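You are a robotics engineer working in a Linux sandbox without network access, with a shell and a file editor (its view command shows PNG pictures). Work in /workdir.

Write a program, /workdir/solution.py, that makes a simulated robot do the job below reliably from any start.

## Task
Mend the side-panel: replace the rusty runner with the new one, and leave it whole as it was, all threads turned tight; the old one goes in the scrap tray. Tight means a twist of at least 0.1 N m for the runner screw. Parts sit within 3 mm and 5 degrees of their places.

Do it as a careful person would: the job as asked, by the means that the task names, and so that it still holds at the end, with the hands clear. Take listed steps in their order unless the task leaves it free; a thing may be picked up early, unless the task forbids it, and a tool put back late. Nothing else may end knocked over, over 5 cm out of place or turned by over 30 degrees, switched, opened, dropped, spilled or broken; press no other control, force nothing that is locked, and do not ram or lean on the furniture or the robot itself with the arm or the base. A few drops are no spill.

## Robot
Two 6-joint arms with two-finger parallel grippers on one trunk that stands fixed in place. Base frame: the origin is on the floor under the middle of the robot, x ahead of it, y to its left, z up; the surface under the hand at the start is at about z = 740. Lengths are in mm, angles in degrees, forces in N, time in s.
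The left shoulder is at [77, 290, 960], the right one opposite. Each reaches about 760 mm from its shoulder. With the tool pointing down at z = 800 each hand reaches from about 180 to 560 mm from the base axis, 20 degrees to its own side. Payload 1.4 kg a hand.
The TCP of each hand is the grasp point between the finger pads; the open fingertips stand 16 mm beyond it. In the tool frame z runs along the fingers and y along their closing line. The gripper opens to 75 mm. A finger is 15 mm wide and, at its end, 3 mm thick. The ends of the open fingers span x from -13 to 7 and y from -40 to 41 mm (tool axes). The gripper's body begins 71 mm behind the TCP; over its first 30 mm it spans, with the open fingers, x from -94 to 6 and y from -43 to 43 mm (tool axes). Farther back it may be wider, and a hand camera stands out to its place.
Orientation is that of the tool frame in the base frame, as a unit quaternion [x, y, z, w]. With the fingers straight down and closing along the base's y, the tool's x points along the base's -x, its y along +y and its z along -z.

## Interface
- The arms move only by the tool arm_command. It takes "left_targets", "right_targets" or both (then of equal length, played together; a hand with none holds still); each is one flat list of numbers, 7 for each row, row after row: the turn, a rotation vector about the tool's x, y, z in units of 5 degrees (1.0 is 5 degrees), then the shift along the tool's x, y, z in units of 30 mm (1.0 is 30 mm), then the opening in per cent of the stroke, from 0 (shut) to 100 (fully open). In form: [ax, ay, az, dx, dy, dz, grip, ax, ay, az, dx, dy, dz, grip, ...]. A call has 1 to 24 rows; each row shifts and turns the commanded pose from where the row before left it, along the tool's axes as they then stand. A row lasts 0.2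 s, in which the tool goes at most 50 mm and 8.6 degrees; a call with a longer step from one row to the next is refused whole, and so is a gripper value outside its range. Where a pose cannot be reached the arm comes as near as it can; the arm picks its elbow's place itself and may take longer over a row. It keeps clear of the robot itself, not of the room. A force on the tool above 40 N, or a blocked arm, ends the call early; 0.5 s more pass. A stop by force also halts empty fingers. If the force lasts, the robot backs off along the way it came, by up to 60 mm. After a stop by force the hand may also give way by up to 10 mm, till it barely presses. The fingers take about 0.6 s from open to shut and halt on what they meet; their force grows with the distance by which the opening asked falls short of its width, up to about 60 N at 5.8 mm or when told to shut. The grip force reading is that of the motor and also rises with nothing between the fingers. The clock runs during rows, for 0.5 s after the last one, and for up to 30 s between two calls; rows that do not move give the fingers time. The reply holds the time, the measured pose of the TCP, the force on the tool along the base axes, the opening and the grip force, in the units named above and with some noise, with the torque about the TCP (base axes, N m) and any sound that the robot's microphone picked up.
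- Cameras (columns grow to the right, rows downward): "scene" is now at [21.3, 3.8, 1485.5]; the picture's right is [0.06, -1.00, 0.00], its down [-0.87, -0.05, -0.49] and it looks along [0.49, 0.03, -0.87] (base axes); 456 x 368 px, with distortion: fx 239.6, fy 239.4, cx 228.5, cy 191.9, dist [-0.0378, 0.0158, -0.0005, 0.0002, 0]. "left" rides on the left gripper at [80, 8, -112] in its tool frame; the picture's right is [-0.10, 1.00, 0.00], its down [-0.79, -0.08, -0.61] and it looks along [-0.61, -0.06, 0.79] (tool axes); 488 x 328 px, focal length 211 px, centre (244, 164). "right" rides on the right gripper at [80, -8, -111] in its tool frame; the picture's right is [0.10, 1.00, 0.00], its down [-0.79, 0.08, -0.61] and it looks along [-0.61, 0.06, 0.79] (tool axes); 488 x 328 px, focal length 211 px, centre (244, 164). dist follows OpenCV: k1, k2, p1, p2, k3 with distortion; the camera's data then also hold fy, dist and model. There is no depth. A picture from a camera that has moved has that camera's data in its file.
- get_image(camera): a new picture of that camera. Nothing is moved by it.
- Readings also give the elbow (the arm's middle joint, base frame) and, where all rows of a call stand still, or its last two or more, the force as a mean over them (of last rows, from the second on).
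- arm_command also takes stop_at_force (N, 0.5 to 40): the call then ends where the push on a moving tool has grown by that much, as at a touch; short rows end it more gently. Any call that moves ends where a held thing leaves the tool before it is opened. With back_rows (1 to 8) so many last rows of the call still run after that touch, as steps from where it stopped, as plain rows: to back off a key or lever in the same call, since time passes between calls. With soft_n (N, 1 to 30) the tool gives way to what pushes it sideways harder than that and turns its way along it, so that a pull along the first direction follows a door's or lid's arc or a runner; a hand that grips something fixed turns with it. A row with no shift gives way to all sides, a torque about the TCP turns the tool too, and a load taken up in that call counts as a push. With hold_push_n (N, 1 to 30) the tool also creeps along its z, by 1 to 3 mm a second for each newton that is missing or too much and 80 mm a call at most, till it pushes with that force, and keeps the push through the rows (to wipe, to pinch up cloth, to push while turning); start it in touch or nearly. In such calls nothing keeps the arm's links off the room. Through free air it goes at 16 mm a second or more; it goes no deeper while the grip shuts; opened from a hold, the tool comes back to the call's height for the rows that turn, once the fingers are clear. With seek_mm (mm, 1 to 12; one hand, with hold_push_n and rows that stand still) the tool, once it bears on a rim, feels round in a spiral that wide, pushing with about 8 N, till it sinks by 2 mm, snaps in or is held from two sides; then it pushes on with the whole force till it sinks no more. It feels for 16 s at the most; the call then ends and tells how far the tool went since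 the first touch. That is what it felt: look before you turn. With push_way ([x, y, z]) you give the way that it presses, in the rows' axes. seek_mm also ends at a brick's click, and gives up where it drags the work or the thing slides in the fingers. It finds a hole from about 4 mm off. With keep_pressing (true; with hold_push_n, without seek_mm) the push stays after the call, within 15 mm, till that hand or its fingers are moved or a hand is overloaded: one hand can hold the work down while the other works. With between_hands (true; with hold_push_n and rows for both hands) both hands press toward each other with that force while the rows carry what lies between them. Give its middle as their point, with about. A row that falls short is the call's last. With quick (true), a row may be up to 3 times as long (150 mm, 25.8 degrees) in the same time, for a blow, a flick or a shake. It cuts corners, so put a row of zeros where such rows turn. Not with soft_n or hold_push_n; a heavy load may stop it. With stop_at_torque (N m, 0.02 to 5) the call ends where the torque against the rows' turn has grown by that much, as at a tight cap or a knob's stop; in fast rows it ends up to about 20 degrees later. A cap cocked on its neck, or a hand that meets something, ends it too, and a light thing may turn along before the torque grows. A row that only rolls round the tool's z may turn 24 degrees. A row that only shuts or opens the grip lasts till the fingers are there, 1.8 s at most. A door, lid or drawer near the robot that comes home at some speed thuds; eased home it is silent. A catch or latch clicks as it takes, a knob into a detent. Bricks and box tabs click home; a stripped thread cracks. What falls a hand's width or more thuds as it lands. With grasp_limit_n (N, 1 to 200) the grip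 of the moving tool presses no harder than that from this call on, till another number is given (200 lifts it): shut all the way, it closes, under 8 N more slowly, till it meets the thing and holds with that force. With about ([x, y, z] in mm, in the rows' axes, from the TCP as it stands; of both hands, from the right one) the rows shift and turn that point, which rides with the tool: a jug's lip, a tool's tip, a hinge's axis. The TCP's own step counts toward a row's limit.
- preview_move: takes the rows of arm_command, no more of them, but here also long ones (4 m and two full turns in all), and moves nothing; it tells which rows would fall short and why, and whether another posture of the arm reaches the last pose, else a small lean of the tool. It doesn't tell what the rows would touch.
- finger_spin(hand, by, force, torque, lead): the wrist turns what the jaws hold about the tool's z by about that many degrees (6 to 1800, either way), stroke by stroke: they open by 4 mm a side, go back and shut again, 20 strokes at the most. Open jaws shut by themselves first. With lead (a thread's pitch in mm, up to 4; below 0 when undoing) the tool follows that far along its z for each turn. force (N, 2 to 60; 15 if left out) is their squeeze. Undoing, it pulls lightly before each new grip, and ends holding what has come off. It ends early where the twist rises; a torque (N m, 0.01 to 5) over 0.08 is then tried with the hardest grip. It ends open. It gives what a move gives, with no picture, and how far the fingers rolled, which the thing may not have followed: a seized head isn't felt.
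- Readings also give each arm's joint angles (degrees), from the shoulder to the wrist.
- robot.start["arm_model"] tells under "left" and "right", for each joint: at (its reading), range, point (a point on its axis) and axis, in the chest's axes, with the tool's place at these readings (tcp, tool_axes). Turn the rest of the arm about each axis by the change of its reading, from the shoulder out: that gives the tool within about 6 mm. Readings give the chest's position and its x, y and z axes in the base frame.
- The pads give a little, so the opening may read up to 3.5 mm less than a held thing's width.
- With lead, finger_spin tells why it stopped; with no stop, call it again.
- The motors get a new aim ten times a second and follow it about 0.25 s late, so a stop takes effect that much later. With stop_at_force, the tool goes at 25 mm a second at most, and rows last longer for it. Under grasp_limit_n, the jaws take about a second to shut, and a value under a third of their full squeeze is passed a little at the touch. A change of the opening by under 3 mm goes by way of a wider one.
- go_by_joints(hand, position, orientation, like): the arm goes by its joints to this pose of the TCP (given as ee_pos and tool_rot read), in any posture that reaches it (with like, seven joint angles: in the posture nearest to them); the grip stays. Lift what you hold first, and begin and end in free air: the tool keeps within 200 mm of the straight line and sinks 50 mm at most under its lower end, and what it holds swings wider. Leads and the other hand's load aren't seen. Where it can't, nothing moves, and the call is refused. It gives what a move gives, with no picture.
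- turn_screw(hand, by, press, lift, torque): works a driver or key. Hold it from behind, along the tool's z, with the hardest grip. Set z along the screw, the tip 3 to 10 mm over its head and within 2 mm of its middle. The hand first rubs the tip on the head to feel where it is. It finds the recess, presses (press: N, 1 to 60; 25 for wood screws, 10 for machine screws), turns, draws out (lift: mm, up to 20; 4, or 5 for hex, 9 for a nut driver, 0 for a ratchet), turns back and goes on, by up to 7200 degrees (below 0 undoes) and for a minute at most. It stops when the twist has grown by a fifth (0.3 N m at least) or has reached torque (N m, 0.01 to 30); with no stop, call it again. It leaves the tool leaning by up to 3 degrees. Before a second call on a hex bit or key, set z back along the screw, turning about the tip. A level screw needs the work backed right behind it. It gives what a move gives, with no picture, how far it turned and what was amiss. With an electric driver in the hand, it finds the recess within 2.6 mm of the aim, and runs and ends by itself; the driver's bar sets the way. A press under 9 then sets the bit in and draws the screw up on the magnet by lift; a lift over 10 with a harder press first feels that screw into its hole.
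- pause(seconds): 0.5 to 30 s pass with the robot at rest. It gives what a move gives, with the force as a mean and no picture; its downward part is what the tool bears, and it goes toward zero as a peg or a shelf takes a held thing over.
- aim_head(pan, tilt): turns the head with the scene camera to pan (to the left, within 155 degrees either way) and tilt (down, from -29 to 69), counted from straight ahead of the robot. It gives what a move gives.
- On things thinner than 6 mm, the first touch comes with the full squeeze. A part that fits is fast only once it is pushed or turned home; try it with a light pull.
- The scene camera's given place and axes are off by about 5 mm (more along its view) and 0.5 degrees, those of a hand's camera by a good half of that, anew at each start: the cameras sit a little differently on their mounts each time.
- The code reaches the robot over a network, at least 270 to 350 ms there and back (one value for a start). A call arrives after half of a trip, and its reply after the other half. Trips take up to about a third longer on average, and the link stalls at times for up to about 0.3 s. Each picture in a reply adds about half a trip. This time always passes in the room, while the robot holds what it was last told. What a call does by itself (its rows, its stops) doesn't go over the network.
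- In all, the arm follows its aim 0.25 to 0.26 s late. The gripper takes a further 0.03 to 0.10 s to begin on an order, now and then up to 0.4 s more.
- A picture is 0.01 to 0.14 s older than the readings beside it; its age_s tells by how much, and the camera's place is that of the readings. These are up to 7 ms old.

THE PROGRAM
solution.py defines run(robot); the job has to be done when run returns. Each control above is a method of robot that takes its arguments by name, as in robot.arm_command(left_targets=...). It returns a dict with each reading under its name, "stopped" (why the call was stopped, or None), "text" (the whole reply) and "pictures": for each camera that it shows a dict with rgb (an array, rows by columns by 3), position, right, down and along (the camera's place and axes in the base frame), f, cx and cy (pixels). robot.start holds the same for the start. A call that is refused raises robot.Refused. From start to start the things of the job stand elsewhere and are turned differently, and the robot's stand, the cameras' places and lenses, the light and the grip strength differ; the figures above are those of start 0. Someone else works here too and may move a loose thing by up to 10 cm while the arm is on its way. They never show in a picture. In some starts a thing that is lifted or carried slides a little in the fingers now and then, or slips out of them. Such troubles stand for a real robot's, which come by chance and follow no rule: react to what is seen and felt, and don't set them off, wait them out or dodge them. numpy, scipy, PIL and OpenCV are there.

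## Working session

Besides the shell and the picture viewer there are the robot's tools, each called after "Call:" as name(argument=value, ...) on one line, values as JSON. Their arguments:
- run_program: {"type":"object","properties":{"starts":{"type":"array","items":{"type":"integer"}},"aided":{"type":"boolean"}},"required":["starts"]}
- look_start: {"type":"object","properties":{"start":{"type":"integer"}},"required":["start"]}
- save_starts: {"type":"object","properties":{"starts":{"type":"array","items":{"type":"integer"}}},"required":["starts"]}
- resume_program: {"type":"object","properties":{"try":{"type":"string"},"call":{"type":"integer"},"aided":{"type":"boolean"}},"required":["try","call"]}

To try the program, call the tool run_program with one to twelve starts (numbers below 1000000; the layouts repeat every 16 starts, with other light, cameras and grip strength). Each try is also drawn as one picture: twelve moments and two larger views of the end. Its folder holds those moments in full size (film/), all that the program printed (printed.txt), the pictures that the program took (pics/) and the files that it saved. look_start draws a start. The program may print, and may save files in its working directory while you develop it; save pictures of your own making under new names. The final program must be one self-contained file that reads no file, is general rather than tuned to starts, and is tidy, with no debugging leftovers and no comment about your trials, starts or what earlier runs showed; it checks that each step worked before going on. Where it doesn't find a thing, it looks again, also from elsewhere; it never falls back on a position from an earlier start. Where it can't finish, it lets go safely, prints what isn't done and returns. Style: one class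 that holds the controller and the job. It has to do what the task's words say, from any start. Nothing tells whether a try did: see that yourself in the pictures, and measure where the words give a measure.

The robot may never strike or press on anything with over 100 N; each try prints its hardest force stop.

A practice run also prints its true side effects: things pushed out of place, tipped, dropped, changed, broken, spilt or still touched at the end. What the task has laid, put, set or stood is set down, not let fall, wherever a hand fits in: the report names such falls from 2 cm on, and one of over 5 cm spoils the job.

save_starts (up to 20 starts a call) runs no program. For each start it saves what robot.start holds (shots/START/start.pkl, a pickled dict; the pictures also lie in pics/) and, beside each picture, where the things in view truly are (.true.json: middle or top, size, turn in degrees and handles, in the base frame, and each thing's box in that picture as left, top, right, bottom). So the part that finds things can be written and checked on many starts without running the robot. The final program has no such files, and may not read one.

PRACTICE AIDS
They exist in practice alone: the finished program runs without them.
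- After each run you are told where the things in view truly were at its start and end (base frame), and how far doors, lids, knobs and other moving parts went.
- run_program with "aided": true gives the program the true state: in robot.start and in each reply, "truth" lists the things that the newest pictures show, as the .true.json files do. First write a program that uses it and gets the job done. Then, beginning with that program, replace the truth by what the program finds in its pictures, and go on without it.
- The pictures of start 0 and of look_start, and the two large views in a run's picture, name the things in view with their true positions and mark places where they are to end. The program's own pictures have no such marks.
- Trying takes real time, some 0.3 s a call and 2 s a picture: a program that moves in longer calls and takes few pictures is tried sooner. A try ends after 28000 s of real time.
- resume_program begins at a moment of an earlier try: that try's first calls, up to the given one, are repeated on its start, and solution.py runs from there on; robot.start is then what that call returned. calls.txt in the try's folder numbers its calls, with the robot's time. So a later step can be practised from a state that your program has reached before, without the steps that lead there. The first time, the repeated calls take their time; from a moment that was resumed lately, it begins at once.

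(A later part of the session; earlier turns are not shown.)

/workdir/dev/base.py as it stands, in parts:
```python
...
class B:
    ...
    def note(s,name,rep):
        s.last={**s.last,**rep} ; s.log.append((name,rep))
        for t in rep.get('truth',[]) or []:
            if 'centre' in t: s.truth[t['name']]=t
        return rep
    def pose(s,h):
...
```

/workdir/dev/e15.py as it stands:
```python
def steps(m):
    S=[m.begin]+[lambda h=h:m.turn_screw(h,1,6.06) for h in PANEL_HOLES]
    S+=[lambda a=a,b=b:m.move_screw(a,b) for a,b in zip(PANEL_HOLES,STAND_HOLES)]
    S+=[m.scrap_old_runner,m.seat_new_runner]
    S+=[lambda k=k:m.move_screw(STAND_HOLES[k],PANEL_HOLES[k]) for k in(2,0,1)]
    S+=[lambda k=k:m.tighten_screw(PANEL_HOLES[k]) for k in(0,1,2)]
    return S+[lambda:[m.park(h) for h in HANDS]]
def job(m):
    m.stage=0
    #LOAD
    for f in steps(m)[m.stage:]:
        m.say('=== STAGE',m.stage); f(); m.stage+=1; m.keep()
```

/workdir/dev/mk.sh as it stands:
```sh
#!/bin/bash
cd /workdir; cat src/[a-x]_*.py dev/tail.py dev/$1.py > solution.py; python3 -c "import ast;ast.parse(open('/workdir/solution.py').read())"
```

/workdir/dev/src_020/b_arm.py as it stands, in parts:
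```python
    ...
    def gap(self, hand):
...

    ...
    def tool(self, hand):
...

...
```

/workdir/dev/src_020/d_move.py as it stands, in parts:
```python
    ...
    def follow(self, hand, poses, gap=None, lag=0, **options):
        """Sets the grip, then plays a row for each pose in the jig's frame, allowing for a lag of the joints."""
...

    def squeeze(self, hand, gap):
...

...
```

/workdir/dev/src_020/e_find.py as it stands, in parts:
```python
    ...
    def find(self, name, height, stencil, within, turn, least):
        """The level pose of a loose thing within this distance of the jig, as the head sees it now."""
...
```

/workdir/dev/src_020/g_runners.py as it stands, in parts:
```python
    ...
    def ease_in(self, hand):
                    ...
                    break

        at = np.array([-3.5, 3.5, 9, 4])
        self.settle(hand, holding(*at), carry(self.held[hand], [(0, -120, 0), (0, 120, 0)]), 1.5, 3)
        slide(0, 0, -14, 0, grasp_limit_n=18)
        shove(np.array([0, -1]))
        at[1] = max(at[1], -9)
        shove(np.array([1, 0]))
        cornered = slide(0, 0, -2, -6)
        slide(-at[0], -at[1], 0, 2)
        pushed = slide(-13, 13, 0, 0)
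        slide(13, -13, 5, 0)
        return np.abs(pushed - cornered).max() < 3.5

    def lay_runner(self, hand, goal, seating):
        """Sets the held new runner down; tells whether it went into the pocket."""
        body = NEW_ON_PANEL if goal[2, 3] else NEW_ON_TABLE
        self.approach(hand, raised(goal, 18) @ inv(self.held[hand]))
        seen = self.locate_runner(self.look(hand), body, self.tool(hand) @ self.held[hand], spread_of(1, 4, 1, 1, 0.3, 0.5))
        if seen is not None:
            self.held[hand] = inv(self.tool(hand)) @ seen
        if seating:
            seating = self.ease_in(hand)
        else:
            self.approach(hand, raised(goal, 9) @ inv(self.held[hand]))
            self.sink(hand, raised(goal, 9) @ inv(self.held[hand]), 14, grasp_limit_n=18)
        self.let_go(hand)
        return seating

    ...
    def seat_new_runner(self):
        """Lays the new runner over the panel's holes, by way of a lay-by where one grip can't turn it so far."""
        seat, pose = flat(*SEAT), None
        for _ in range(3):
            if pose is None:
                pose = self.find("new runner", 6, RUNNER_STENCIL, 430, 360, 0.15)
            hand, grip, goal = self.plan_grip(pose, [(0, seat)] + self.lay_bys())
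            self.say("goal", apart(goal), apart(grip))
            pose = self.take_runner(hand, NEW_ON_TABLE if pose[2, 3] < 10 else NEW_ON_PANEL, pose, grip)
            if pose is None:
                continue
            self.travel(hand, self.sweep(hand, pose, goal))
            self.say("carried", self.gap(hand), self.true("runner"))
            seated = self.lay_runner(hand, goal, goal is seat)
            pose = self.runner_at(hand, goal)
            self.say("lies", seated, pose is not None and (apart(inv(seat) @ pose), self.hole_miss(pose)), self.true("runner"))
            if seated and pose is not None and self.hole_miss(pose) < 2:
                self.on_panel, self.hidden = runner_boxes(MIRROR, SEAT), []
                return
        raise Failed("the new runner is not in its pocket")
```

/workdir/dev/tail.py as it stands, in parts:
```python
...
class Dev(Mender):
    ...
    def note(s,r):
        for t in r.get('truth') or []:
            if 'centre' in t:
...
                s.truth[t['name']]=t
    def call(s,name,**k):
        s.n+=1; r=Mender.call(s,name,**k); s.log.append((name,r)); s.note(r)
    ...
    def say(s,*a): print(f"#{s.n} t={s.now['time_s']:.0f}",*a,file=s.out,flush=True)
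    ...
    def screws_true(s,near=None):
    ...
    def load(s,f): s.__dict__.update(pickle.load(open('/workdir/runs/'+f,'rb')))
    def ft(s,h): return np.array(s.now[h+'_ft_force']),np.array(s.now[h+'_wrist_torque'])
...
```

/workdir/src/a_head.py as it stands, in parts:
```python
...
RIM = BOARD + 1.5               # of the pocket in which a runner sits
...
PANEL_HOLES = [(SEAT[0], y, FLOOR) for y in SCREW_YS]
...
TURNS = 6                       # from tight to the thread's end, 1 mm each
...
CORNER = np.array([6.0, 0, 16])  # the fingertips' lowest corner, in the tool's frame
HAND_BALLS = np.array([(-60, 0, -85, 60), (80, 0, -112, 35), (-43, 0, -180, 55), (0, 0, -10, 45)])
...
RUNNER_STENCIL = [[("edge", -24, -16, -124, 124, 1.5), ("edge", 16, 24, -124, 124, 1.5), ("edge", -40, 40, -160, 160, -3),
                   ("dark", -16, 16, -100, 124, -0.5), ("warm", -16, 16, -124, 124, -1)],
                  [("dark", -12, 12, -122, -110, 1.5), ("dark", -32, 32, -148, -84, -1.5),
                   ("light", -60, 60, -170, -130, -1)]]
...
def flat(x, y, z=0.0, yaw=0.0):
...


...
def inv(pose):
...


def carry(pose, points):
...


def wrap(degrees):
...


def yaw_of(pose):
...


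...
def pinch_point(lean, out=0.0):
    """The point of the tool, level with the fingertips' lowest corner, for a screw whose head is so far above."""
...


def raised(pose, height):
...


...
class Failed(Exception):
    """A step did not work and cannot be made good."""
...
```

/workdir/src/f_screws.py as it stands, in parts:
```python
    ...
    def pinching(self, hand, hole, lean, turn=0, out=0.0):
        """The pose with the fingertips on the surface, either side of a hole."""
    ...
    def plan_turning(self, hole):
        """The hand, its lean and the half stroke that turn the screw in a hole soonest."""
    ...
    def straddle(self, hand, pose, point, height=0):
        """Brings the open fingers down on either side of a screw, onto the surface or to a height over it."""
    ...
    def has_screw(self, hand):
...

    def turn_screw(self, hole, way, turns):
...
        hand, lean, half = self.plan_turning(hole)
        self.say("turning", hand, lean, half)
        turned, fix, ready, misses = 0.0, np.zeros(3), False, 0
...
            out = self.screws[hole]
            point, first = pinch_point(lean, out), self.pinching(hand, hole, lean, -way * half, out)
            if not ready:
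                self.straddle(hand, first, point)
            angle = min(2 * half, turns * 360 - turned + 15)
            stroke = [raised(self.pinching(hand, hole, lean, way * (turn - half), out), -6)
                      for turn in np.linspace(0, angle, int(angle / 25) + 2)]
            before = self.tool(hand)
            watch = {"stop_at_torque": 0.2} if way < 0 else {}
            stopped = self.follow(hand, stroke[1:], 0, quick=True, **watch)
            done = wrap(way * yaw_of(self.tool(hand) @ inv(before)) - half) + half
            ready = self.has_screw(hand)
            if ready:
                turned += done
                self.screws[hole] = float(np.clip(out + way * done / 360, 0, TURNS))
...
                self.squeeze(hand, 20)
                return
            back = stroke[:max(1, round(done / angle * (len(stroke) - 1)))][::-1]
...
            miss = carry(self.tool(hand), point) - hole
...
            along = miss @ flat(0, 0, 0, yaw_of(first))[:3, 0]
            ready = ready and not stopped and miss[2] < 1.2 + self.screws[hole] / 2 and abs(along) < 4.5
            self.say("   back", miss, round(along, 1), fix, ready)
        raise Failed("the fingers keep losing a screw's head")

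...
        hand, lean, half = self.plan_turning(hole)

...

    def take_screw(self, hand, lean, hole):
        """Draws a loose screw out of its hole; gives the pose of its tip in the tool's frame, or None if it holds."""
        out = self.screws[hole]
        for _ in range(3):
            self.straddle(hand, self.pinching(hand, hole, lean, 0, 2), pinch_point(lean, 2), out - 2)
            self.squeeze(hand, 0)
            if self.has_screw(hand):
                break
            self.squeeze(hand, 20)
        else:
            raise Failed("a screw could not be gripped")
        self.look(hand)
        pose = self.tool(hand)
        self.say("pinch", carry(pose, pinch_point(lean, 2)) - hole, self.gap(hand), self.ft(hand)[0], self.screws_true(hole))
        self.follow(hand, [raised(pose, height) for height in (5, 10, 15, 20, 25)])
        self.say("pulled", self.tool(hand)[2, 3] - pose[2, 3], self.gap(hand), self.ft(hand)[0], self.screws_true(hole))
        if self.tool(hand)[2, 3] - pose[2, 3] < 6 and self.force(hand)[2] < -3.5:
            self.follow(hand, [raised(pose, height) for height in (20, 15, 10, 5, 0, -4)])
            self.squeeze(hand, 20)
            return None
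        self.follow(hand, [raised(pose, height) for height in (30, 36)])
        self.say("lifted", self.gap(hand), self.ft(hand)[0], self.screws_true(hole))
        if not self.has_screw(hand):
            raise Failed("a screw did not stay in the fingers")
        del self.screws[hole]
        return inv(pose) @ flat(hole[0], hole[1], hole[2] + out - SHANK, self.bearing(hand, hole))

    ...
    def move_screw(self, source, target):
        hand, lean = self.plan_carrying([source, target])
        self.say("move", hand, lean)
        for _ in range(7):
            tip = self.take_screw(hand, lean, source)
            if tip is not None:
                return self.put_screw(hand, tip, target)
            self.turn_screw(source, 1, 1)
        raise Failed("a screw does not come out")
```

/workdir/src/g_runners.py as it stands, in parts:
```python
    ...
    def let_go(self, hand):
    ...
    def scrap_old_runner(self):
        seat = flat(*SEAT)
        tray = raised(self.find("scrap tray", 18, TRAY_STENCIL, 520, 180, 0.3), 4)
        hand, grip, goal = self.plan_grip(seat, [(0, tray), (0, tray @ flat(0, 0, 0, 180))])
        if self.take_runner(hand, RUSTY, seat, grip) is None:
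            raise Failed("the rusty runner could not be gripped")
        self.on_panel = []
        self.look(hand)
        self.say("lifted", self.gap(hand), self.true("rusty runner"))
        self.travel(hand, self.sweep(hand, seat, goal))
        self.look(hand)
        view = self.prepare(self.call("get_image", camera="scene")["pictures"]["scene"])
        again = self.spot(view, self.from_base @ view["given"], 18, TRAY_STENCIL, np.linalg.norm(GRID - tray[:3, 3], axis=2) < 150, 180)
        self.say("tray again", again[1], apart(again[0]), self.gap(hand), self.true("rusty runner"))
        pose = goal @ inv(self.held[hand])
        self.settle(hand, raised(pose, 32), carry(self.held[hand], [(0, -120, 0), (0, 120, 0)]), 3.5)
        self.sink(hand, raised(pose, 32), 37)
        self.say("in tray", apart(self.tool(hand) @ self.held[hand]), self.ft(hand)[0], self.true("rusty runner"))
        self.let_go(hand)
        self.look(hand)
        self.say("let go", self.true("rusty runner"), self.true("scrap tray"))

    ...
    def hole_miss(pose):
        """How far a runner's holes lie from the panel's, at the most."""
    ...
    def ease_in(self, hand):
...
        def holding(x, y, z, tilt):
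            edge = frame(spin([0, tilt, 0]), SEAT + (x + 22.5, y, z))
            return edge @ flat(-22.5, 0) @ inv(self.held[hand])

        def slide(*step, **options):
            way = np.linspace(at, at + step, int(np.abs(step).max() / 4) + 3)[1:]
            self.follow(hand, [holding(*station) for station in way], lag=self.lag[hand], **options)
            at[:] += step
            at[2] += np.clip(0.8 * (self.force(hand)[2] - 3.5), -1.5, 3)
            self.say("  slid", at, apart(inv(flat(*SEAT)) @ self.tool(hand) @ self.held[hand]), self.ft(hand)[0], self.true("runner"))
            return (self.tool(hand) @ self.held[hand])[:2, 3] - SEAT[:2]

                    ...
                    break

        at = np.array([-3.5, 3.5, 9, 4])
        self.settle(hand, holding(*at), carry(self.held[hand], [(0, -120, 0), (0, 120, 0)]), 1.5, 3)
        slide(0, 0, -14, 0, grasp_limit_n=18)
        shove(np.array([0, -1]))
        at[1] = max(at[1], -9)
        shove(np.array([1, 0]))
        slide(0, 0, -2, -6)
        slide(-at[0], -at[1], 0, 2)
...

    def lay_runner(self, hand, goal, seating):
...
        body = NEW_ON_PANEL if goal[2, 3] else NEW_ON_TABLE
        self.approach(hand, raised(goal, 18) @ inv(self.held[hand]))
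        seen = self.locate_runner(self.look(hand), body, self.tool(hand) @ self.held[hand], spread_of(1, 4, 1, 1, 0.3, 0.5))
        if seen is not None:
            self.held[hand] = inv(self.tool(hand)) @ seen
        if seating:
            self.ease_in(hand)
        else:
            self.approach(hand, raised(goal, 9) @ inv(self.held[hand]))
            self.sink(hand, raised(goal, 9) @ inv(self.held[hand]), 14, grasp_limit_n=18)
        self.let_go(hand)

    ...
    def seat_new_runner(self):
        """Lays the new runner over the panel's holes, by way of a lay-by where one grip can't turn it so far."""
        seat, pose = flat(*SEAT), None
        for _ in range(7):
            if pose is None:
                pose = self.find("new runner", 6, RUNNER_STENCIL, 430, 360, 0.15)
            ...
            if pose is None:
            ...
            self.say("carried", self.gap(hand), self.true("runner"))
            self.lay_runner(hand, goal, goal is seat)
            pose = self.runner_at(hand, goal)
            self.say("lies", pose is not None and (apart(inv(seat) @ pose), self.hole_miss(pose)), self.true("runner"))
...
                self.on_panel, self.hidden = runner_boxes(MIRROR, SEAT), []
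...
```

```bash
cd /workdir; cp -r src /workdir/dev/src_020; python3 - <<'P'
import re
f='src/f_screws.py'; s=open(f).read()
a=s.index('    def turn_screw(self'); b=s.index('    def take_screw(self')
new='''    def turn_screw(self, hole, way, turns):
        """Turns a screw with the fingertips, out (way 1) or in (-1), by so many turns; going in, till it resists."""
        hand, lean, half = self.plan_turning(hole)
        self.say("turning", hand, lean, half)
        turned, fix, ready, misses = 0.0, np.zeros(3), False, 0
        while misses < 6:
            out = self.screws[hole]
            point, first = pinch_point(lean, out), self.pinching(hand, hole, lean, -way * half, out)
            if not ready:
                self.straddle(hand, first, point)
            angle = min(2 * half, turns * 360 - turned + 15)
            stroke = [raised(self.pinching(hand, hole, lean, way * (turn - half), out), -6)
                      for turn in np.linspace(0, angle, int(angle / 25) + 2)]
            before = self.tool(hand)
            watch = {"stop_at_torque": 0.2} if way < 0 else {}
            stopped = self.follow(hand, stroke[1:], 0, quick=True, **watch)
            done = wrap(way * yaw_of(self.tool(hand) @ inv(before)) - half) + half
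            ready = self.has_screw(hand)
            if ready:
                turned += done
                self.screws[hole] = float(np.clip(out + way * done / 360, 0, TURNS))
            misses += not ready or done < 10
            self.say("stroke", round(turned), self.gap(hand), self.ft(hand)[0], self.screws_true(hole))
            if turned >= turns * 360 or (way < 0 and ready and stopped and (self.screws[hole] < 2 or done < 30)):
                self.squeeze(hand, 20)
                return
            back = stroke[:max(1, round(done / angle * (len(stroke) - 1)))][::-1]
            back = [flat(*fix * (k + 1) / len(back)) @ pose for k, pose in enumerate(back)]
            stopped = self.follow(hand, back, 20, quick=True)
            miss = carry(self.tool(hand), point) - hole
            fix[:2] -= 0.3 * np.clip(miss[:2], -5, 5)
            along = miss @ flat(0, 0, 0, yaw_of(first))[:3, 0]
            ready = ready and not stopped and miss[2] < 1.2 + self.screws[hole] / 2 and abs(along) < 4.5
            self.say("   back", miss, round(along, 1), fix, ready)
        raise Failed("the fingers keep losing a screw's head")

    def nip(self, hole):
        """Turns a screw slowly inward; if it twice resists with more than the twist asked, gives it a last nip."""
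        hand, lean, half = self.plan_turning(hole)

        def twist(angle, **watch):
            pose, middle = self.tool(hand), flat(*hole)
            turns = np.arange(5, angle + 1, 5)
            stopped = self.follow(hand, [middle @ flat(0, 0, -3, -turn) @ inv(middle) @ pose for turn in turns], **watch)
            self.say("  twist", yaw_of(self.tool(hand) @ inv(pose)), self.gap(hand), self.ft(hand)[1], self.screws_true(hole))
            return stopped and self.has_screw(hand)

        self.straddle(hand, self.pinching(hand, hole, lean, min(half, 50)), pinch_point(lean))
        self.squeeze(hand, 0)
        tight = twist(50, stop_at_torque=1.8 * TIGHT) and twist(30, stop_at_torque=1.8 * TIGHT)
        if tight:
            twist(20)
        self.squeeze(hand, 20)
        return tight

    def tighten_screw(self, hole):
        for _ in range(6):
            self.turn_screw(hole, -1, self.screws[hole] + 0.7)
            if self.nip(hole):
                self.screws[hole] = 0.0
                return
        raise Failed("a screw does not come tight")

'''
open(f,'w').write(s[:a]+new+s[b:])

f='src/a_head.py'; s=open(f).read()
s=s.replace("CORNER = np","TIGHT = 0.1                     # N m\nCORNER = np",1); open(f,'w').write(s)

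f='src/g_runners.py'; s=open(f).read()
s=s.replace('''        """Works the held runner into its pocket: tilted, so that one edge drops in and slides to a corner.

        Tells whether the pocket then holds it against a push the other way.
        """
''','''        """Works the held runner into its pocket: tilted, so that one edge drops in and slides to a corner."""
''')
s=s.replace('''        cornered = slide(0, 0, -2, -6)
        slide(-at[0], -at[1], 0, 2)
        pushed = slide(-13, 13, 0, 0)
        slide(13, -13, 5, 0)
        return np.abs(pushed - cornered).max() < 3.5
''','''        slide(0, 0, -2, -6)
        slide(-at[0], -at[1], 0, 2)
        slide(0, 0, 3, 0)
''')
s=s.replace('''"""Sets the held new runner down; tells whether it went into the pocket."""''','''"""Sets the held new runner down, in the pocket or at a lay-by."""''')
s=s.replace("            seating = self.ease_in(hand)\n","            self.ease_in(hand)\n").replace("        self.let_go(hand)\n        return seating\n","        self.let_go(hand)\n")
s=s.replace('''        for _ in range(3):
            if pose is None:
                pose = self.find("new runner", 6, RUNNER_STENCIL, 430, 360, 0.15)
''','''        for _ in range(7):
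            if pose is None:
                pose = self.find("new runner", 6, RUNNER_STENCIL, 430, 360, 0.15)
                if abs(pose[0, 3]) < 85 and abs(pose[1, 3]) < 172:
                    pose = raised(self.find("new runner", 35, RUNNER_STENCIL, 200, 360, 0.1), RIM)
''')
s=s.replace("seated = self.lay_runner(hand, goal, goal is seat)","self.lay_runner(hand, goal, goal is seat)")
s=s.replace('self.say("lies", seated, ','self.say("lies", ').replace("if seated and pose is not None and self.hole_miss(pose) < 2:","if goal is seat and pose is not None and self.hole_miss(pose) < 1.8:")
open(f,'w').write(s)

f='dev/e15.py'; s=open(f).read()
s=s.replace("m.turn_screw(PANEL_HOLES[k],-1,8)","m.tighten_screw(PANEL_HOLES[k])"); open(f,'w').write(s)

f='dev/tail.py'; s=open(f).read()
s=s.replace('''            if 'centre' in t: s.truth[t['name']]=t
''','''            if 'centre' in t:
                o=s.truth.get(t['name'])
                if o and 'screw' not in t['name'][-5:] and 'runner' not in t['name'] and np.abs(np.subtract(o['centre'],t['centre'])).max()>2: s.say('MOVED',t['name'],o['centre'],t['centre'])
                if o and t['name']=='runner' and not s.held and np.abs(np.subtract(o['centre'],t['centre'])).max()>8: s.say('MOVED',t['name'],o['centre'],t['centre'])
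                s.truth[t['name']]=t
''')
open(f,'w').write(s)
P
dev/mk.sh e15; cat runs/017_start32/calls.txt | head -3; python3 - <<'P'
import pickle
L=pickle.load(open('/workdir/runs/017_start32/log.pkl','rb'))
for t in L[0][1]['truth']: print(t)
P
```

```text
1 2.5 s arm_command
2 2.8 s get_image
3 9.8 s arm_command
{'name': 'runner', 'centre': [450.0, -258.0, 746.0], 'size': [250.0, 45.0, 13.0], 'yaw': 176.0, 'tilt': 0, 'foot_top_z': [740.0, 753.0]}
{'name': 'runner screw', 'centre': [415.0, 85.0, 765.0], 'size': [11.0, 11.0, 15.0], 'yaw': -90.0, 'tilt': 0, 'foot_top_z': [758.0, 773.0]}
{'name': 'runner screw', 'centre': [415.0, -10.0, 765.0], 'size': [11.0, 11.0, 15.0], 'yaw': -90.0, 'tilt': 0, 'foot_top_z': [758.0, 773.0]}
{'name': 'rusty runner', 'centre': [415.0, -20.0, 773.0], 'size': [250.0, 45.0, 13.0], 'yaw': -90.0, 'tilt': 0, 'foot_top_z': [767.0, 780.0]}
{'name': 'scrap tray', 'top': [433.0, 336.0, 744.0], 'size': [284.0, 94.0], 'yaw': 6.0}
{'name': 'cross screwdriver', 'centre': [394.0, -402.0, 755.0], 'size': [204.0, 34.0, 31.0], 'yaw': -34.0, 'tilt': 0, 'foot_top_z': [740.0, 771.0], 'handles': [[347.0, -371.0, 755.0]]}
{'name': 'scrap tray', 'centre': [433.0, 336.0, 754.0], 'size': [290.0, 100.0, 28.0], 'yaw': 6.0, 'tilt': 0, 'foot_top_z': [740.0, 768.0]}
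{'name': 'oak side-panel', 'centre': [440.0, -20.0, 766.0], 'size': [300.0, 126.0, 34.0], 'yaw': -90.0, 'tilt': 0, 'foot_top_z': [749.0, 783.0]}
{'name': 'electric cross screwdriver', 'centre': [591.0, -21.0, 899.0], 'size': [42.0, 42.0, 134.0], 'yaw': -111.0, 'tilt': 0, 'foot_top_z': [832.0, 966.0]}
{'name': 'way bar (green end pushed in: it drives in; red: o', 'centre': [595.0, -23.0, 848.0], 'moves': 'slides', 'axis': [-0.93, 0.36, 0.01], 'now': -5.0, 'shut_open': [-5.0, 5.0]}
{'name': 'electric cross screwdriver shaft', 'centre': [590.0, -21.0, 795.0], 'moves': 'turns', 'axis': [0.01, 0.0, 1.0], 'pivot': [590.0, -21.0, 746.0], 'now': -0.0, 'shut_open': [0.0, 360.0]}
{'name': 'tool block', 'centre': [590.0, -21.0, 775.0], 'size': [105.0, 70.0, 70.0], 'yaw': -111.0, 'tilt': 0, 'foot_top_z': [740.0, 810.0]}
```

Call:
run_program(starts=[58,61,53,56,51,54,57,62], aided=true)

```text
start 58: the program ran to its end; ended at 514 s after 211 calls; force stops 0; side effects: none; picture: runs/021_start58/film.png
truly, at the start (base frame, mm): runner middle [537.0, -171.0, 746.0], turned -4.0 degrees; rusty runner middle [515.0, 80.0, 773.0], turned -90.0 degrees; cross screwdriver middle [531.0, -293.0, 755.0], turned 7.0 degrees; oak side-panel middle [540.0, 80.0, 766.0], turned -90.0 degrees; scrap tray middle [519.0, 415.0, 754.0], turned 23.0 degrees
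truly, at the end (base frame, mm): runner middle [537.0, -171.0, 746.0], turned -4.0 degrees; runner screw middle [518.0, 193.0, 782.0], turned -127.0 degrees; runner screw middle [540.0, 306.0, 760.0], turned -23.0 degrees; runner screw middle [506.0, 305.0, 760.0], turned -19.0 degrees; rusty runner middle [517.0, 89.0, 780.0], turned -91.0 degrees; scrap tray top [519.0, 415.0, 744.0], turned 23.0 degrees; scrap tray middle [519.0, 415.0, 754.0], turned 23.0 degrees; oak side-panel middle [542.0, 88.0, 773.0], turned -91.0 degrees; leaflet middle [849.0, 426.0, 873.0], turned -79.0 degrees; cross screwdriver middle [531.0, -293.0, 755.0], turned 7.0 degrees; tool block middle [665.0, -66.0, 775.0], turned -100.0 degrees; electric cross screwdriver shaft middle [665.0, -66.0, 795.0], turned to -0.0 degrees (shut 0.0, open 360.0); electric cross screwdriver middle [666.0, -66.0, 899.0], turned -99.0 degrees
truly, parts that move: way bar (green end pushed in: it drives in; red: o slides from -5 (shut) to 5 (open) mm: -5 at the start, -5 to -5 on the way, -5 at the end; electric cross screwdriver shaft turns from 0 (shut) to 360 (open) degrees: -0 at the start, -0 to -0 on the way, -0 at the end
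FAILED a screw slipped out of the fingers
real s 958

start 61: the program ran to its end; ended at 1260 s after 532 calls; force stops 0; side effects: none; picture: runs/021_start61/film.png
truly, at the start (base frame, mm): runner middle [611.0, -330.0, 746.0], turned -4.0 degrees; rusty runner middle [515.0, -70.0, 773.0], turned -90.0 degrees; scrap tray top [522.0, 280.0, 744.0], turned 7.0 degrees; oak side-panel middle [540.0, -70.0, 766.0], turned -90.0 degrees; cross screwdriver middle [547.0, -458.0, 755.0], turned -35.0 degrees; electric cross screwdriver middle [700.0, -147.0, 899.0], turned -112.0 degrees; scrap tray middle [522.0, 280.0, 754.0], turned 7.0 degrees; tool block middle [699.0, -147.0, 775.0], turned -112.0 degrees
truly, at the end (base frame, mm): runner middle [515.0, -70.0, 773.0], turned -90.0 degrees; runner screw middle [515.0, 35.0, 765.0], turned -40.0 degrees; runner screw middle [515.0, -60.0, 765.0], turned -79.0 degrees; runner screw middle [515.0, -155.0, 765.0], turned -98.0 degrees; rusty runner middle [523.0, 279.0, 750.0], turned 6.0 degrees; scrap tray top [522.0, 280.0, 744.0], turned 7.0 degrees; cross screwdriver middle [547.0, -458.0, 755.0], turned -35.0 degrees; scrap tray middle [522.0, 280.0, 754.0], turned 7.0 degrees; left side arm middle [355.0, 741.0, 765.0], turned 156.0 degrees
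truly, parts that move: way bar (green end pushed in: it drives in; red: o slides from -5 (shut) to 5 (open) mm: -5 at the start, -5 to -5 on the way, -5 at the end; electric cross screwdriver shaft turns from 0 (shut) to 360 (open) degrees: -0 at the start, -0 to -0 on the way, -0 at the end
real s 2196

start 53: the program ran to its end; ended at 1097 s after 428 calls; force stops 0; side effects: none; picture: runs/021_start53/film.png
truly, at the start (base frame, mm): runner middle [465.0, -309.0, 746.0], turned 7.0 degrees; runner screw middle [465.0, 35.0, 765.0], turned -90.0 degrees; rusty runner middle [465.0, -70.0, 773.0], turned -90.0 degrees; scrap tray top [512.0, 288.0, 744.0], turned 13.0 degrees; oak side-panel middle [490.0, -70.0, 766.0], turned -90.0 degrees; electric cross screwdriver middle [649.0, -185.0, 899.0], turned -110.0 degrees; cross screwdriver middle [411.0, -433.0, 755.0], turned 6.0 degrees; way bar (green end pushed in: it drives in; red: o middle [653.0, -186.0, 848.0], slid to -5.0 (shut -5.0, open 5.0); tool block middle [648.0, -185.0, 775.0], turned -110.0 degrees; scrap tray middle [512.0, 288.0, 754.0], turned 13.0 degrees
truly, at the end (base frame, mm): runner middle [465.0, -70.0, 773.0], turned -90.0 degrees; runner screw middle [465.0, 35.0, 765.0], turned -86.0 degrees; runner screw middle [465.0, -60.0, 765.0], turned -92.0 degrees; runner screw middle [465.0, -155.0, 765.0], turned -82.0 degrees; rusty runner middle [512.0, 286.0, 750.0], turned 14.0 degrees; scrap tray top [512.0, 288.0, 744.0], turned 13.0 degrees; cross screwdriver middle [411.0, -433.0, 755.0], turned 6.0 degrees; scrap tray middle [512.0, 288.0, 754.0], turned 13.0 degrees; left side arm middle [305.0, 741.0, 765.0], turned 156.0 degrees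; right side arm middle [459.0, 742.0, 765.0], turned 28.0 degrees
truly, parts that move: way bar (green end pushed in: it drives in; red: o slides from -5 (shut) to 5 (open) mm: -5 at the start, -5 to -5 on the way, -5 at the end; electric cross screwdriver shaft turns from 0 (shut) to 360 (open) degrees: -0 at the start, -0 to -0 on the way, -0 at the end
real s 1912

start 56: the program ran to its end; ended at 371 s after 139 calls; force stops 0; side effects: runner screw is still touched; picture: runs/021_start56/film.png
truly, at the start (base frame, mm): runner middle [303.0, -37.0, 746.0], turned 87.0 degrees; runner screw middle [415.0, 135.0, 765.0], turned -90.0 degrees; runner screw middle [415.0, 40.0, 765.0], turned -90.0 degrees; runner screw middle [415.0, -55.0, 765.0], turned -90.0 degrees; rusty runner middle [415.0, 30.0, 773.0], turned -90.0 degrees; scrap tray top [451.0, 409.0, 744.0], turned 19.0 degrees; scrap tray middle [451.0, 409.0, 754.0], turned 19.0 degrees; cross screwdriver middle [525.0, -336.0, 755.0], turned -17.0 degrees; oak side-panel middle [440.0, 30.0, 766.0], turned -90.0 degrees; electric cross screwdriver middle [664.0, -33.0, 899.0], turned -128.0 degrees; leaflet middle [759.0, 362.0, 873.0], turned -79.0 degrees
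truly, at the end (base frame, mm): runner middle [303.0, -37.0, 746.0], turned 87.0 degrees; runner screw middle [415.0, 135.0, 771.0], turned -105.0 degrees; runner screw middle [440.0, 255.0, 760.0], turned -35.0 degrees; runner screw middle [405.0, 256.0, 760.0], turned -2.0 degrees; rusty runner middle [415.0, 30.0, 773.0], turned -90.0 degrees; scrap tray top [451.0, 409.0, 744.0], turned 19.0 degrees; scrap tray middle [451.0, 409.0, 754.0], turned 19.0 degrees; oak side-panel middle [440.0, 30.0, 766.0], turned -90.0 degrees; leaflet middle [759.0, 362.0, 873.0], turned -79.0 degrees; cross screwdriver middle [525.0, -336.0, 755.0], turned -17.0 degrees; tool block middle [664.0, -32.0, 775.0], turned -128.0 degrees; electric cross screwdriver shaft middle [664.0, -32.0, 795.0], turned to -0.0 degrees (shut 0.0, open 360.0); way bar (green end pushed in: it drives in; red: o middle [668.0, -36.0, 848.0], slid to -5.0 (shut -5.0, open 5.0); electric cross screwdriver middle [664.0, -33.0, 899.0], turned -128.0 degrees
truly, parts that move: way bar (green end pushed in: it drives in; red: o slides from -5 (shut) to 5 (open) mm: -5 at the start, -5 to -5 on the way, -5 at the end; electric cross screwdriver shaft turns from 0 (shut) to 360 (open) degrees: -0 at the start, -0 to -0 on the way, -0 at the end
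FAILED a screw slipped out of the fingers
real s 764

start 51: the program ran to its end; ended at 1057 s after 415 calls; force stops 0; side effects: none; picture: runs/021_start51/film.png
truly, at the start (base frame, mm): runner middle [425.0, -237.0, 746.0], turned 0.0 degrees; runner screw middle [415.0, 85.0, 765.0], turned -90.0 degrees; runner screw middle [415.0, -105.0, 765.0], turned -90.0 degrees; rusty runner middle [415.0, -20.0, 773.0], turned -90.0 degrees; scrap tray top [441.0, 330.0, 744.0], turned -7.0 degrees; oak side-panel middle [440.0, -20.0, 766.0], turned -90.0 degrees; electric cross screwdriver middle [625.0, -115.0, 899.0], turned -76.0 degrees; cross screwdriver middle [458.0, -381.0, 755.0], turned -2.0 degrees; tool block middle [624.0, -115.0, 775.0], turned -76.0 degrees; scrap tray middle [441.0, 330.0, 754.0], turned -7.0 degrees
truly, at the end (base frame, mm): runner middle [415.0, -20.0, 773.0], turned -90.0 degrees; runner screw middle [415.0, 85.0, 765.0], turned -83.0 degrees; runner screw middle [415.0, -10.0, 765.0], turned -88.0 degrees; runner screw middle [415.0, -105.0, 765.0], turned -99.0 degrees; rusty runner middle [447.0, 329.0, 750.0], turned -6.0 degrees; scrap tray top [441.0, 330.0, 744.0], turned -7.0 degrees; cross screwdriver middle [458.0, -381.0, 755.0], turned -2.0 degrees; scrap tray middle [441.0, 330.0, 754.0], turned -7.0 degrees; left side arm middle [255.0, 791.0, 765.0], turned 156.0 degrees
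truly, parts that move: way bar (green end pushed in: it drives in; red: o slides from -5 (shut) to 5 (open) mm: -5 at the start, -5 to -5 on the way, -5 at the end; electric cross screwdriver shaft turns from 0 (shut) to 360 (open) degrees: -0 at the start, -0 to -0 on the way, -0 at the end
real s 1900

start 54: the program ran to its end; ended at 1106 s after 441 calls; force stops 0; side effects: none; picture: runs/021_start54/film.png
truly, at the start (base frame, mm): runner middle [462.0, -306.0, 746.0], turned 7.0 degrees; runner screw middle [465.0, -155.0, 765.0], turned -90.0 degrees; rusty runner middle [465.0, -70.0, 773.0], turned -90.0 degrees; oak side-panel middle [490.0, -70.0, 766.0], turned -90.0 degrees; scrap tray middle [520.0, 283.0, 754.0], turned -22.0 degrees; cross screwdriver middle [609.0, -418.0, 755.0], turned -2.0 degrees; electric cross screwdriver middle [658.0, -118.0, 899.0], turned -76.0 degrees
truly, at the end (base frame, mm): runner middle [465.0, -70.0, 773.0], turned -90.0 degrees; runner screw middle [465.0, 35.0, 765.0], turned -110.0 degrees; runner screw middle [465.0, -60.0, 765.0], turned -83.0 degrees; runner screw middle [465.0, -155.0, 765.0], turned -88.0 degrees; rusty runner middle [521.0, 285.0, 750.0], turned -22.0 degrees; scrap tray top [520.0, 283.0, 744.0], turned -22.0 degrees; scrap tray middle [520.0, 283.0, 754.0], turned -22.0 degrees; left side arm middle [305.0, 741.0, 765.0], turned 156.0 degrees; cross screwdriver middle [609.0, -418.0, 755.0], turned -2.0 degrees; right side arm middle [459.0, 742.0, 765.0], turned 28.0 degrees
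truly, parts that move: electric cross screwdriver shaft turns from 0 (shut) to 360 (open) degrees: -0 at the start, -0 to -0 on the way, -0 at the end; way bar (green end pushed in: it drives in; red: o slides from -5 (shut) to 5 (open) mm: -5 at the start, -5 to -5 on the way, -5 at the end
real s 1910

start 57: the program ran to its end; ended at 323 s after 116 calls; force stops 0; side effects: none; picture: runs/021_start57/film.png
truly, at the start (base frame, mm): runner middle [467.0, -252.0, 746.0], turned -159.0 degrees; runner screw middle [415.0, 85.0, 765.0], turned -90.0 degrees; runner screw middle [415.0, -10.0, 765.0], turned -90.0 degrees; runner screw middle [415.0, -105.0, 765.0], turned -90.0 degrees; rusty runner middle [415.0, -20.0, 773.0], turned -90.0 degrees; scrap tray top [406.0, 292.0, 744.0], turned 4.0 degrees; oak side-panel middle [440.0, -20.0, 766.0], turned -90.0 degrees; electric cross screwdriver middle [592.0, -61.0, 899.0], turned -55.0 degrees; cross screwdriver middle [484.0, -363.0, 755.0], turned 6.0 degrees; tool block middle [591.0, -62.0, 775.0], turned -55.0 degrees; scrap tray middle [406.0, 292.0, 754.0], turned 4.0 degrees
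truly, at the end (base frame, mm): runner middle [467.0, -252.0, 746.0], turned -159.0 degrees; runner screw middle [415.0, 85.0, 771.0], turned -51.0 degrees; runner screw middle [415.0, -10.0, 771.0], turned -44.0 degrees; runner screw middle [398.0, 194.0, 764.0], turned -29.0 degrees; rusty runner middle [415.0, -20.0, 773.0], turned -90.0 degrees; scrap tray top [406.0, 292.0, 744.0], turned 4.0 degrees; scrap tray middle [406.0, 292.0, 754.0], turned 4.0 degrees; oak side-panel middle [440.0, -20.0, 766.0], turned -90.0 degrees; leaflet middle [732.0, 245.0, 873.0], turned -98.0 degrees; tool block middle [591.0, -62.0, 775.0], turned -55.0 degrees; cross screwdriver middle [484.0, -363.0, 755.0], turned 6.0 degrees; electric cross screwdriver shaft middle [592.0, -62.0, 795.0], turned to -0.0 degrees (shut 0.0, open 360.0); way bar (green end pushed in: it drives in; red: o middle [596.0, -59.0, 848.0], slid to -5.0 (shut -5.0, open 5.0); electric cross screwdriver middle [592.0, -61.0, 899.0], turned -55.0 degrees
truly, parts that move: way bar (green end pushed in: it drives in; red: o slides from -5 (shut) to 5 (open) mm: -5 at the start, -5 to -5 on the way, -5 at the end; electric cross screwdriver shaft turns from 0 (shut) to 360 (open) degrees: -0 at the start, -0 to -0 on the way, -0 at the end
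FAILED a screw slipped out of the fingers
real s 665

start 62: the program ran to its end; ended at 325 s after 120 calls; force stops 0; side effects: runner screw is still touched; picture: runs/021_start62/film.png
truly, at the start (base frame, mm): runner middle [611.0, -316.0, 746.0], turned 169.0 degrees; rusty runner middle [465.0, -70.0, 773.0], turned -90.0 degrees; scrap tray top [510.0, 277.0, 744.0], turned 1.0 degrees; oak side-panel middle [490.0, -70.0, 766.0], turned -90.0 degrees; scrap tray middle [510.0, 277.0, 754.0], turned 1.0 degrees; cross screwdriver middle [513.0, -445.0, 755.0], turned 0.0 degrees; electric cross screwdriver middle [662.0, -62.0, 899.0], turned -71.0 degrees; tool block middle [661.0, -63.0, 775.0], turned -71.0 degrees
truly, at the end (base frame, mm): runner middle [611.0, -316.0, 746.0], turned 169.0 degrees; runner screw middle [466.0, 35.0, 771.0], turned -50.0 degrees; runner screw middle [465.0, -60.0, 771.0], turned -53.0 degrees; runner screw middle [455.0, 156.0, 769.0], turned -60.0 degrees; rusty runner middle [465.0, -70.0, 773.0], turned -90.0 degrees; scrap tray top [510.0, 277.0, 744.0], turned 1.0 degrees; scrap tray middle [510.0, 277.0, 754.0], turned 1.0 degrees; oak side-panel middle [490.0, -70.0, 766.0], turned -90.0 degrees; tool block middle [661.0, -63.0, 775.0], turned -71.0 degrees; electric cross screwdriver middle [662.0, -62.0, 899.0], turned -71.0 degrees; leaflet middle [788.0, 296.0, 873.0], turned -93.0 degrees; left side arm middle [305.0, 741.0, 765.0], turned 156.0 degrees; right side arm middle [459.0, 742.0, 765.0], turned 28.0 degrees
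truly, parts that move: way bar (green end pushed in: it drives in; red: o slides from -5 (shut) to 5 (open) mm: -5 at the start, -5 to -5 on the way, -5 at the end; electric cross screwdriver shaft turns from 0 (shut) to 360 (open) degrees: -0 at the start, -0 to -0 on the way, -0 at the end
FAILED a screw slipped out of the fingers
real s 675
```

```bash
cd /workdir; for s in 58 56 57 62; do echo "=== $s"; tail -22 runs/021_start$s/out.txt | cut -c1-220; done
```

```text
=== 58
#193 t=477 KEEP
#193 t=477 === STAGE 6
#193 t=477 move left 14
#195 t=482    lag [ 0.15  0.59 -1.69  0.43  0.31 -0.14] [ 0.   -2.42 -3.07  5.49  0.    0.  ] [1.97 0.94 1.16 0.22 0.12 0.1 ]
#197 t=486    lag [ 0.25  0.51 -1.73  0.57  0.54 -0.03] [ 0.   -2.59 -2.8   5.4   0.    0.  ] [-0.02 -0.17 -0.74 -0.21  0.02 -0.02]
#197 t=486   settled 1 0.35
#200 t=489 pinch [0.34 0.13 4.59] 9.4 [-0.9 -1.3  2.7] [([-25, 105, 31], -134, 0)]
#201 t=492 MOVED oak side-panel [540.0, 80.0, 766.0] [540.0, 80.0, 771.0]
#201 t=492 pulled 10.281529729503859 9.1 [-0.9  0.2 -5.2] [([-25, 105, 40], -133, 2)]
#202 t=493 lifted 9.1 [-0.7 -1.1 -6.4] [([-25, 104, 42], -132, 2)]
#203 t=495 MOVED oak side-panel [540.0, 80.0, 773.0] [542.0, 88.0, 773.0]
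#204 t=496 STOPPED stopped in row 1 (left hand): the held thing left the tool; the commanded pose is now the measured one
#204 t=496    lag [0. 0. 0. 0. 0. 0.] [-0.   -1.93 -3.44  5.38 -0.   -0.  ] [  1.75  -0.69 -14.82   0.87   2.3   -0.85]
#205 t=496 look l 128/400 w2 False [-9.3  1.9 -4.2]
#206 t=501    lag [ 0.33 -1.11 -0.6   0.52  0.79  0.11] [-0.   -2.17 -3.03  5.2  -0.   -0.  ] [ -6.9   -0.72 -10.21  -0.7   -1.2    0.21]
#207 t=501 look l 95/335 w2 False [-10.9  -0.7  -9.3]
#208 t=507    lag [ 0.26 -1.08 -0.43  0.78  0.65  0.32] [-0.   -2.17 -3.03  5.2  -0.   -0.  ] [ 2.34  0.09  0.48  0.12  0.46 -0.29]
#209 t=509    lag [ 0.32 -1.05 -0.54  0.52  0.47  0.33] [-0.   -2.17 -3.03  5.2  -0.   -0.  ] [-1.69 -1.08  0.04  0.2  -0.35  0.06]
#210 t=512    lag [ 0.28 -1.29 -0.21  0.18  0.48  0.2 ] [-0.   -2.17 -3.03  5.2   0.    0.  ] [-0.38  0.48 -0.42 -0.02 -0.25  0.09]
#210 t=512   settled 3 0.66
#211 t=514 peck 0 [0.38 0.49 5.52] [-3.99  0.97 -8.58] 0.0 [-0.5  0.   4.2] []
#211 t=514 FAILED a screw slipped out of the fingers
=== 56
#118 t=328 KEEP
#118 t=328 === STAGE 5
#118 t=328 move left 14
#120 t=333    lag [ 0.26 -0.15 -1.51  0.81  0.64  0.61] [ 0.   -2.62 -2.78  5.4   0.    0.  ] [-1.64  1.87 -1.43 -0.27 -0.2  -0.19]
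#122 t=337    lag [-0.01 -0.05 -1.7   0.9   0.37  0.47] [-0.   -2.78 -2.52  5.3  -0.   -0.  ] [-0.44  1.4   0.06  0.21 -0.   -0.12]
#123 t=340    lag [ 0.13  0.19 -2.15  1.36  0.57  0.58] [ 0.   -2.79 -2.52  5.3   0.    0.  ] [-0.17 -0.61  0.01 -0.16  0.25  0.03]
#123 t=340   settled 2 0.57
#126 t=343 pinch [-0.24 -0.04  3.85] 9.3 [ 0.2 -0.7  1.6] [([-25, 10, 31], -60, 0)]
#127 t=346 pulled 14.193304361194578 9.3 [-1.   0.5 -0.9] [([-27, 12, 45], -60, 2)]
#128 t=348 lifted 9.3 [-0.3  0.6 -1.5] [([-27, 12, 56], -60, 1)]
#130 t=352    lag [ 0.37 -0.04 -1.52  0.78  0.7   0.54] [ 0.   -3.38 -2.44  5.82  0.    0.  ] [ 1.27 -1.23  0.56 -0.07 -0.18  0.28]
#132 t=356    lag [ 0.4  -0.13 -1.41  0.67  0.6   0.79] [ 0.   -3.59 -2.15  5.75  0.    0.  ] [-0.02 -0.7  -0.18  0.1  -0.09 -0.22]
#134 t=360    lag [ 0.42 -0.03 -1.55  0.81  0.45  0.59] [ 0.   -3.59 -2.15  5.74  0.    0.  ] [-0.08 -0.4   0.13  0.16  0.09  0.21]
#134 t=360   settled 1 0.47
#135 t=362 peck 0 [ 0.01 -0.47  4.89] [-0.74 -0.    0.3 ] 9.3 [-1.1  0.   7. ] [([-1, 225, 27], -30, 0)]
#136 t=365    lag [ 0.34 -0.04 -1.82  1.3   0.54  0.73] [ 0.   -3.59 -2.15  5.75  0.    0.  ] [-0.02  0.72 -1.02 -0.11  0.21 -0.22]
#137 t=366 STOPPED stopped in row 1 (left hand): the held thing left the tool; the commanded pose is now the measured one
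#137 t=366    lag [0. 0. 0. 0. 0. 0.] [-0.   -3.59 -2.15  5.75 -0.   -0.  ] [ 0.92  0.26 -1.56 -0.21  0.35 -0.22]
#138 t=369    lag [ 0.11 -0.69 -0.24 -0.    0.31  0.32] [-0.   -3.59 -2.15  5.75 -0.   -0.  ] [-4.95 -0.01 -4.26 -0.3  -0.93 -0.2 ]
#138 t=369   settled 3 4.69
#139 t=370 peck 1 [ 3.72 -0.06 10.42] [ 1.32  0.03 -2.81] 0.0 [-1.1 -0.3  4.6] [([-1, 225, 20], -35, 9)]
#139 t=370 FAILED a screw slipped out of the fingers
=== 57
#94 t=272 stroke 1795 9.4 [-0.5  0.7  1.8] [([-25, 105, 30], -92, 0)]
#95 t=275    back [-0.6   0.08 -0.56] -0.3 [0.93 3.41 0.  ] True
#96 t=278 stroke 1994 9.5 [-0.3  1.3  2.3] [([-25, 105, 31], 108, 0)]
#97 t=282    back [-1.25 -0.49 -0.45] -1.2 [1.31 3.55 0.  ] True
#98 t=285 stroke 2194 9.5 [-2.3  3.   1.5] [([-25, 105, 31], -51, 0)]
#99 t=286 KEEP
#99 t=286 === STAGE 4
#99 t=286 move left 23
#101 t=294    lag [ 0.16 -0.71 -0.56  0.56  0.64  0.49] [ 0.   -1.75 -3.64  5.39  0.    0.  ] [-0.3   1.14  0.38 -0.14  0.01 -0.37]
#103 t=298    lag [ 0.23 -1.07  0.08 -0.06  0.72  0.19] [ 0.   -2.05 -3.11  5.16  0.    0.  ] [-0.44 -0.25 -0.44 -0.05 -0.35  0.37]
#103 t=298   settled 1 0.48
#106 t=300 pinch [-0.07  0.77  3.45] 9.4 [-1.4  0.9  1.3] [([-25, -85, 31], -44, 1)]
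#107 t=304 pulled 10.183943073181126 9.4 [-0.2  0.  -1.7] [([-29, -81, 40], -44, 2)]
#108 t=305 lifted 9.4 [ 0.6  0.  -0.8] [([-29, -81, 52], -44, 2)]
#110 t=310    lag [ 0.27 -0.54 -0.51  0.54  0.75  0.49] [-0.   -4.32 -2.46  6.78 -0.   -0.  ] [ 0.26 -0.37  1.15 -0.02  0.54 -0.26]
#112 t=314    lag [ 0.31 -0.55 -0.48  0.5   0.82  0.37] [ 0.   -4.56 -2.19  6.74  0.    0.  ] [ 0.12  0.08  0.04 -0.05 -0.    0.15]
#114 t=318    lag [ 0.19 -0.47 -0.54  0.42  0.55  0.35] [-0.   -4.53 -2.21  6.74 -0.    0.  ] [-0.4  -0.01  0.36  0.22 -0.06 -0.09]
#115 t=322 STOPPED stopped in row 9 (left hand): the held thing left the tool; the commanded pose is now the measured one
#115 t=322    lag [0. 0. 0. 0. 0. 0.] [ 0.   -4.53 -2.21  6.74  0.    0.  ] [-0.32 -0.29 -0.04 -0.13 -0.36  0.12]
#115 t=322   settled 2 0.5
#116 t=323 peck 0 [ 0.36 -0.34  5.2 ] [ 1.95 -1.1  -6.13] 0.0 [-0.5  0.   0.3] [([-42, 214, 24], -29, 74)]
#116 t=323 FAILED a screw slipped out of the fingers
=== 62
#97 t=274    back [-0.73 -0.31  0.14] -0.7 [3.28 4.81 0.  ] True
#98 t=277 stroke 1995 9.4 [-3.5  3.2  1.7] [([-25, 105, 31], 109, 0)]
#99 t=280    back [ 0.55 -0.01  0.6 ] 0.4 [3.12 4.81 0.  ] True
#100 t=283 stroke 2195 9.4 [-1.  -1.   0.1] [([-24, 105, 31], -50, 0)]
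#101 t=284 KEEP
#101 t=284 === STAGE 4
#101 t=284 move right 35
#104 t=295    lag [-0.22 -1.15 -0.18  0.65 -0.04  0.08] [ 0.   -4.43 -2.34  6.77  0.   -0.  ] [ 1.1  -0.11  0.58 -0.23  0.3   0.12]
#106 t=298    lag [-0.14 -1.2  -0.39  1.04  0.09  0.11] [ 0.   -4.67 -2.07  6.74  0.    0.  ] [-0.49  0.29 -0.49  0.07  0.12 -0.04]
#106 t=298   settled 1 0.39
#109 t=301 pinch [-0.17 -0.44  3.41] 9.4 [-0.4 -0.4  1.3] [([-25, -85, 31], -51, 0)]
#110 t=304 pulled 19.30776034918165 9.4 [-0.5  0.1 -0.4] [([-31, -88, 50], -51, 1)]
#111 t=305 lifted 9.4 [-0.3  1.  -2.4] [([-30, -88, 61], -51, 1)]
#113 t=311    lag [-0.07 -1.59  0.32  0.61  0.1   0.23] [ 0.   -2.38 -2.57  4.95  0.    0.  ] [ 0.64  0.67 -0.86 -0.03 -0.11  0.07]
#115 t=315    lag [ 0.05 -1.37 -0.15  1.1   0.28  0.24] [-0.   -2.6  -2.14  4.74 -0.    0.  ] [ 0.12  0.72  0.14  0.12  0.23 -0.09]
#117 t=318    lag [ 0.07 -1.7   0.9  -0.22  0.18  0.25] [-0.   -2.6  -2.13  4.73 -0.   -0.  ] [-0.02  0.49  0.75 -0.13 -0.6  -0.01]
#118 t=320 STOPPED stopped in row 8 (right hand): the held thing left the tool; the commanded pose is now the measured one
#118 t=320    lag [0. 0. 0. 0. 0. 0.] [ 0.   -2.6  -2.13  4.73  0.    0.  ] [ -3.26   5.54 -10.25  -0.1    1.31  -0.11]
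#119 t=323    lag [ 0.44 -0.95 -0.56  0.58  0.41  0.57] [-0.   -2.6  -2.13  4.73 -0.    0.  ] [-9.52  3.75 -7.55  0.14 -0.94  0.22]
#119 t=323   settled 3 7.16
#120 t=325 peck 0 [-0.31  5.39 16.76] [6.12 7.39 0.82] 0.0 [0.1 1.7 1.3] [([-35, 227, 29], -62, 136)]
#120 t=325 FAILED a screw slipped out of the fingers
```

```bash
cd /workdir; python3 - <<'P'
import pickle,numpy as np
for s,h,a,b in((56,'left',124,139),(57,'left',104,116),(62,'right',107,120)):
    L=pickle.load(open(f'runs/021_start{s}/log.pkl','rb'))
    print(s)
    for i in range(a,b+1):
        n,r=L[i]
        T=[(t['centre'],t['yaw'],t['tilt']) for t in r.get('truth') or [] if t['name']=='runner screw' and t['centre'][2]>766 and (t['centre'][2]!=771 or t['tilt'])]
        print(i,n,r['time_s'],r[h+'_finger_gap'],r[h+'_grasp_force'],r[h+'_ee_pos'],r[h+'_ft_force'],T)
    print([l for l in L[b-2][1]['text'].splitlines() if 'joint' not in l][:4], L[b-1][1]['stopped'])
P
for d in runs/017_start3[237] runs/017_start42 runs/021_start{61,53,51,54,58,56}; do echo $d; awk '/pinch/{split($2,a,"=");t=a[2]} /peck/{n++} /let go/{split($2,a,"="); if(t) printf "%ds/%d ", a[2]-t, n; t=0;n=0} END{print ""}' $d/out.txt; done
```

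```text
56
124 arm_command 341.6 20.5 0.0 [412.4, 47.6, 789.5] [0.0, -0.1, 0.4] []
125 arm_command 342.8 9.3 54.8 [412.1, 47.5, 789.1] [0.2, -0.7, 1.6] []
runs/017_start32
17s/1 17s/1 22s/1 
runs/017_start33
18s/1 50s/4 
runs/017_start37
31s/2 21s/1 25s/1 
runs/017_start42

runs/021_start61
22s/1 26s/1 21s/1 26s/1 28s/1 27s/1 
runs/021_start53
28s/1 27s/1 46s/3 37s/2 22s/1 22s/1 
runs/021_start51
28s/1 27s/1 27s/1 27s/1 28s/1 18s/1 
runs/021_start54
27s/1 26s/1 26s/1 26s/1 27s/1 36s/2 
runs/021_start58
27s/1 27s/1 
runs/021_start56
25s/1 Traceback (most recent call last):
  File "<stdin>", line 8, in <module>
KeyError: 'time_s'
```

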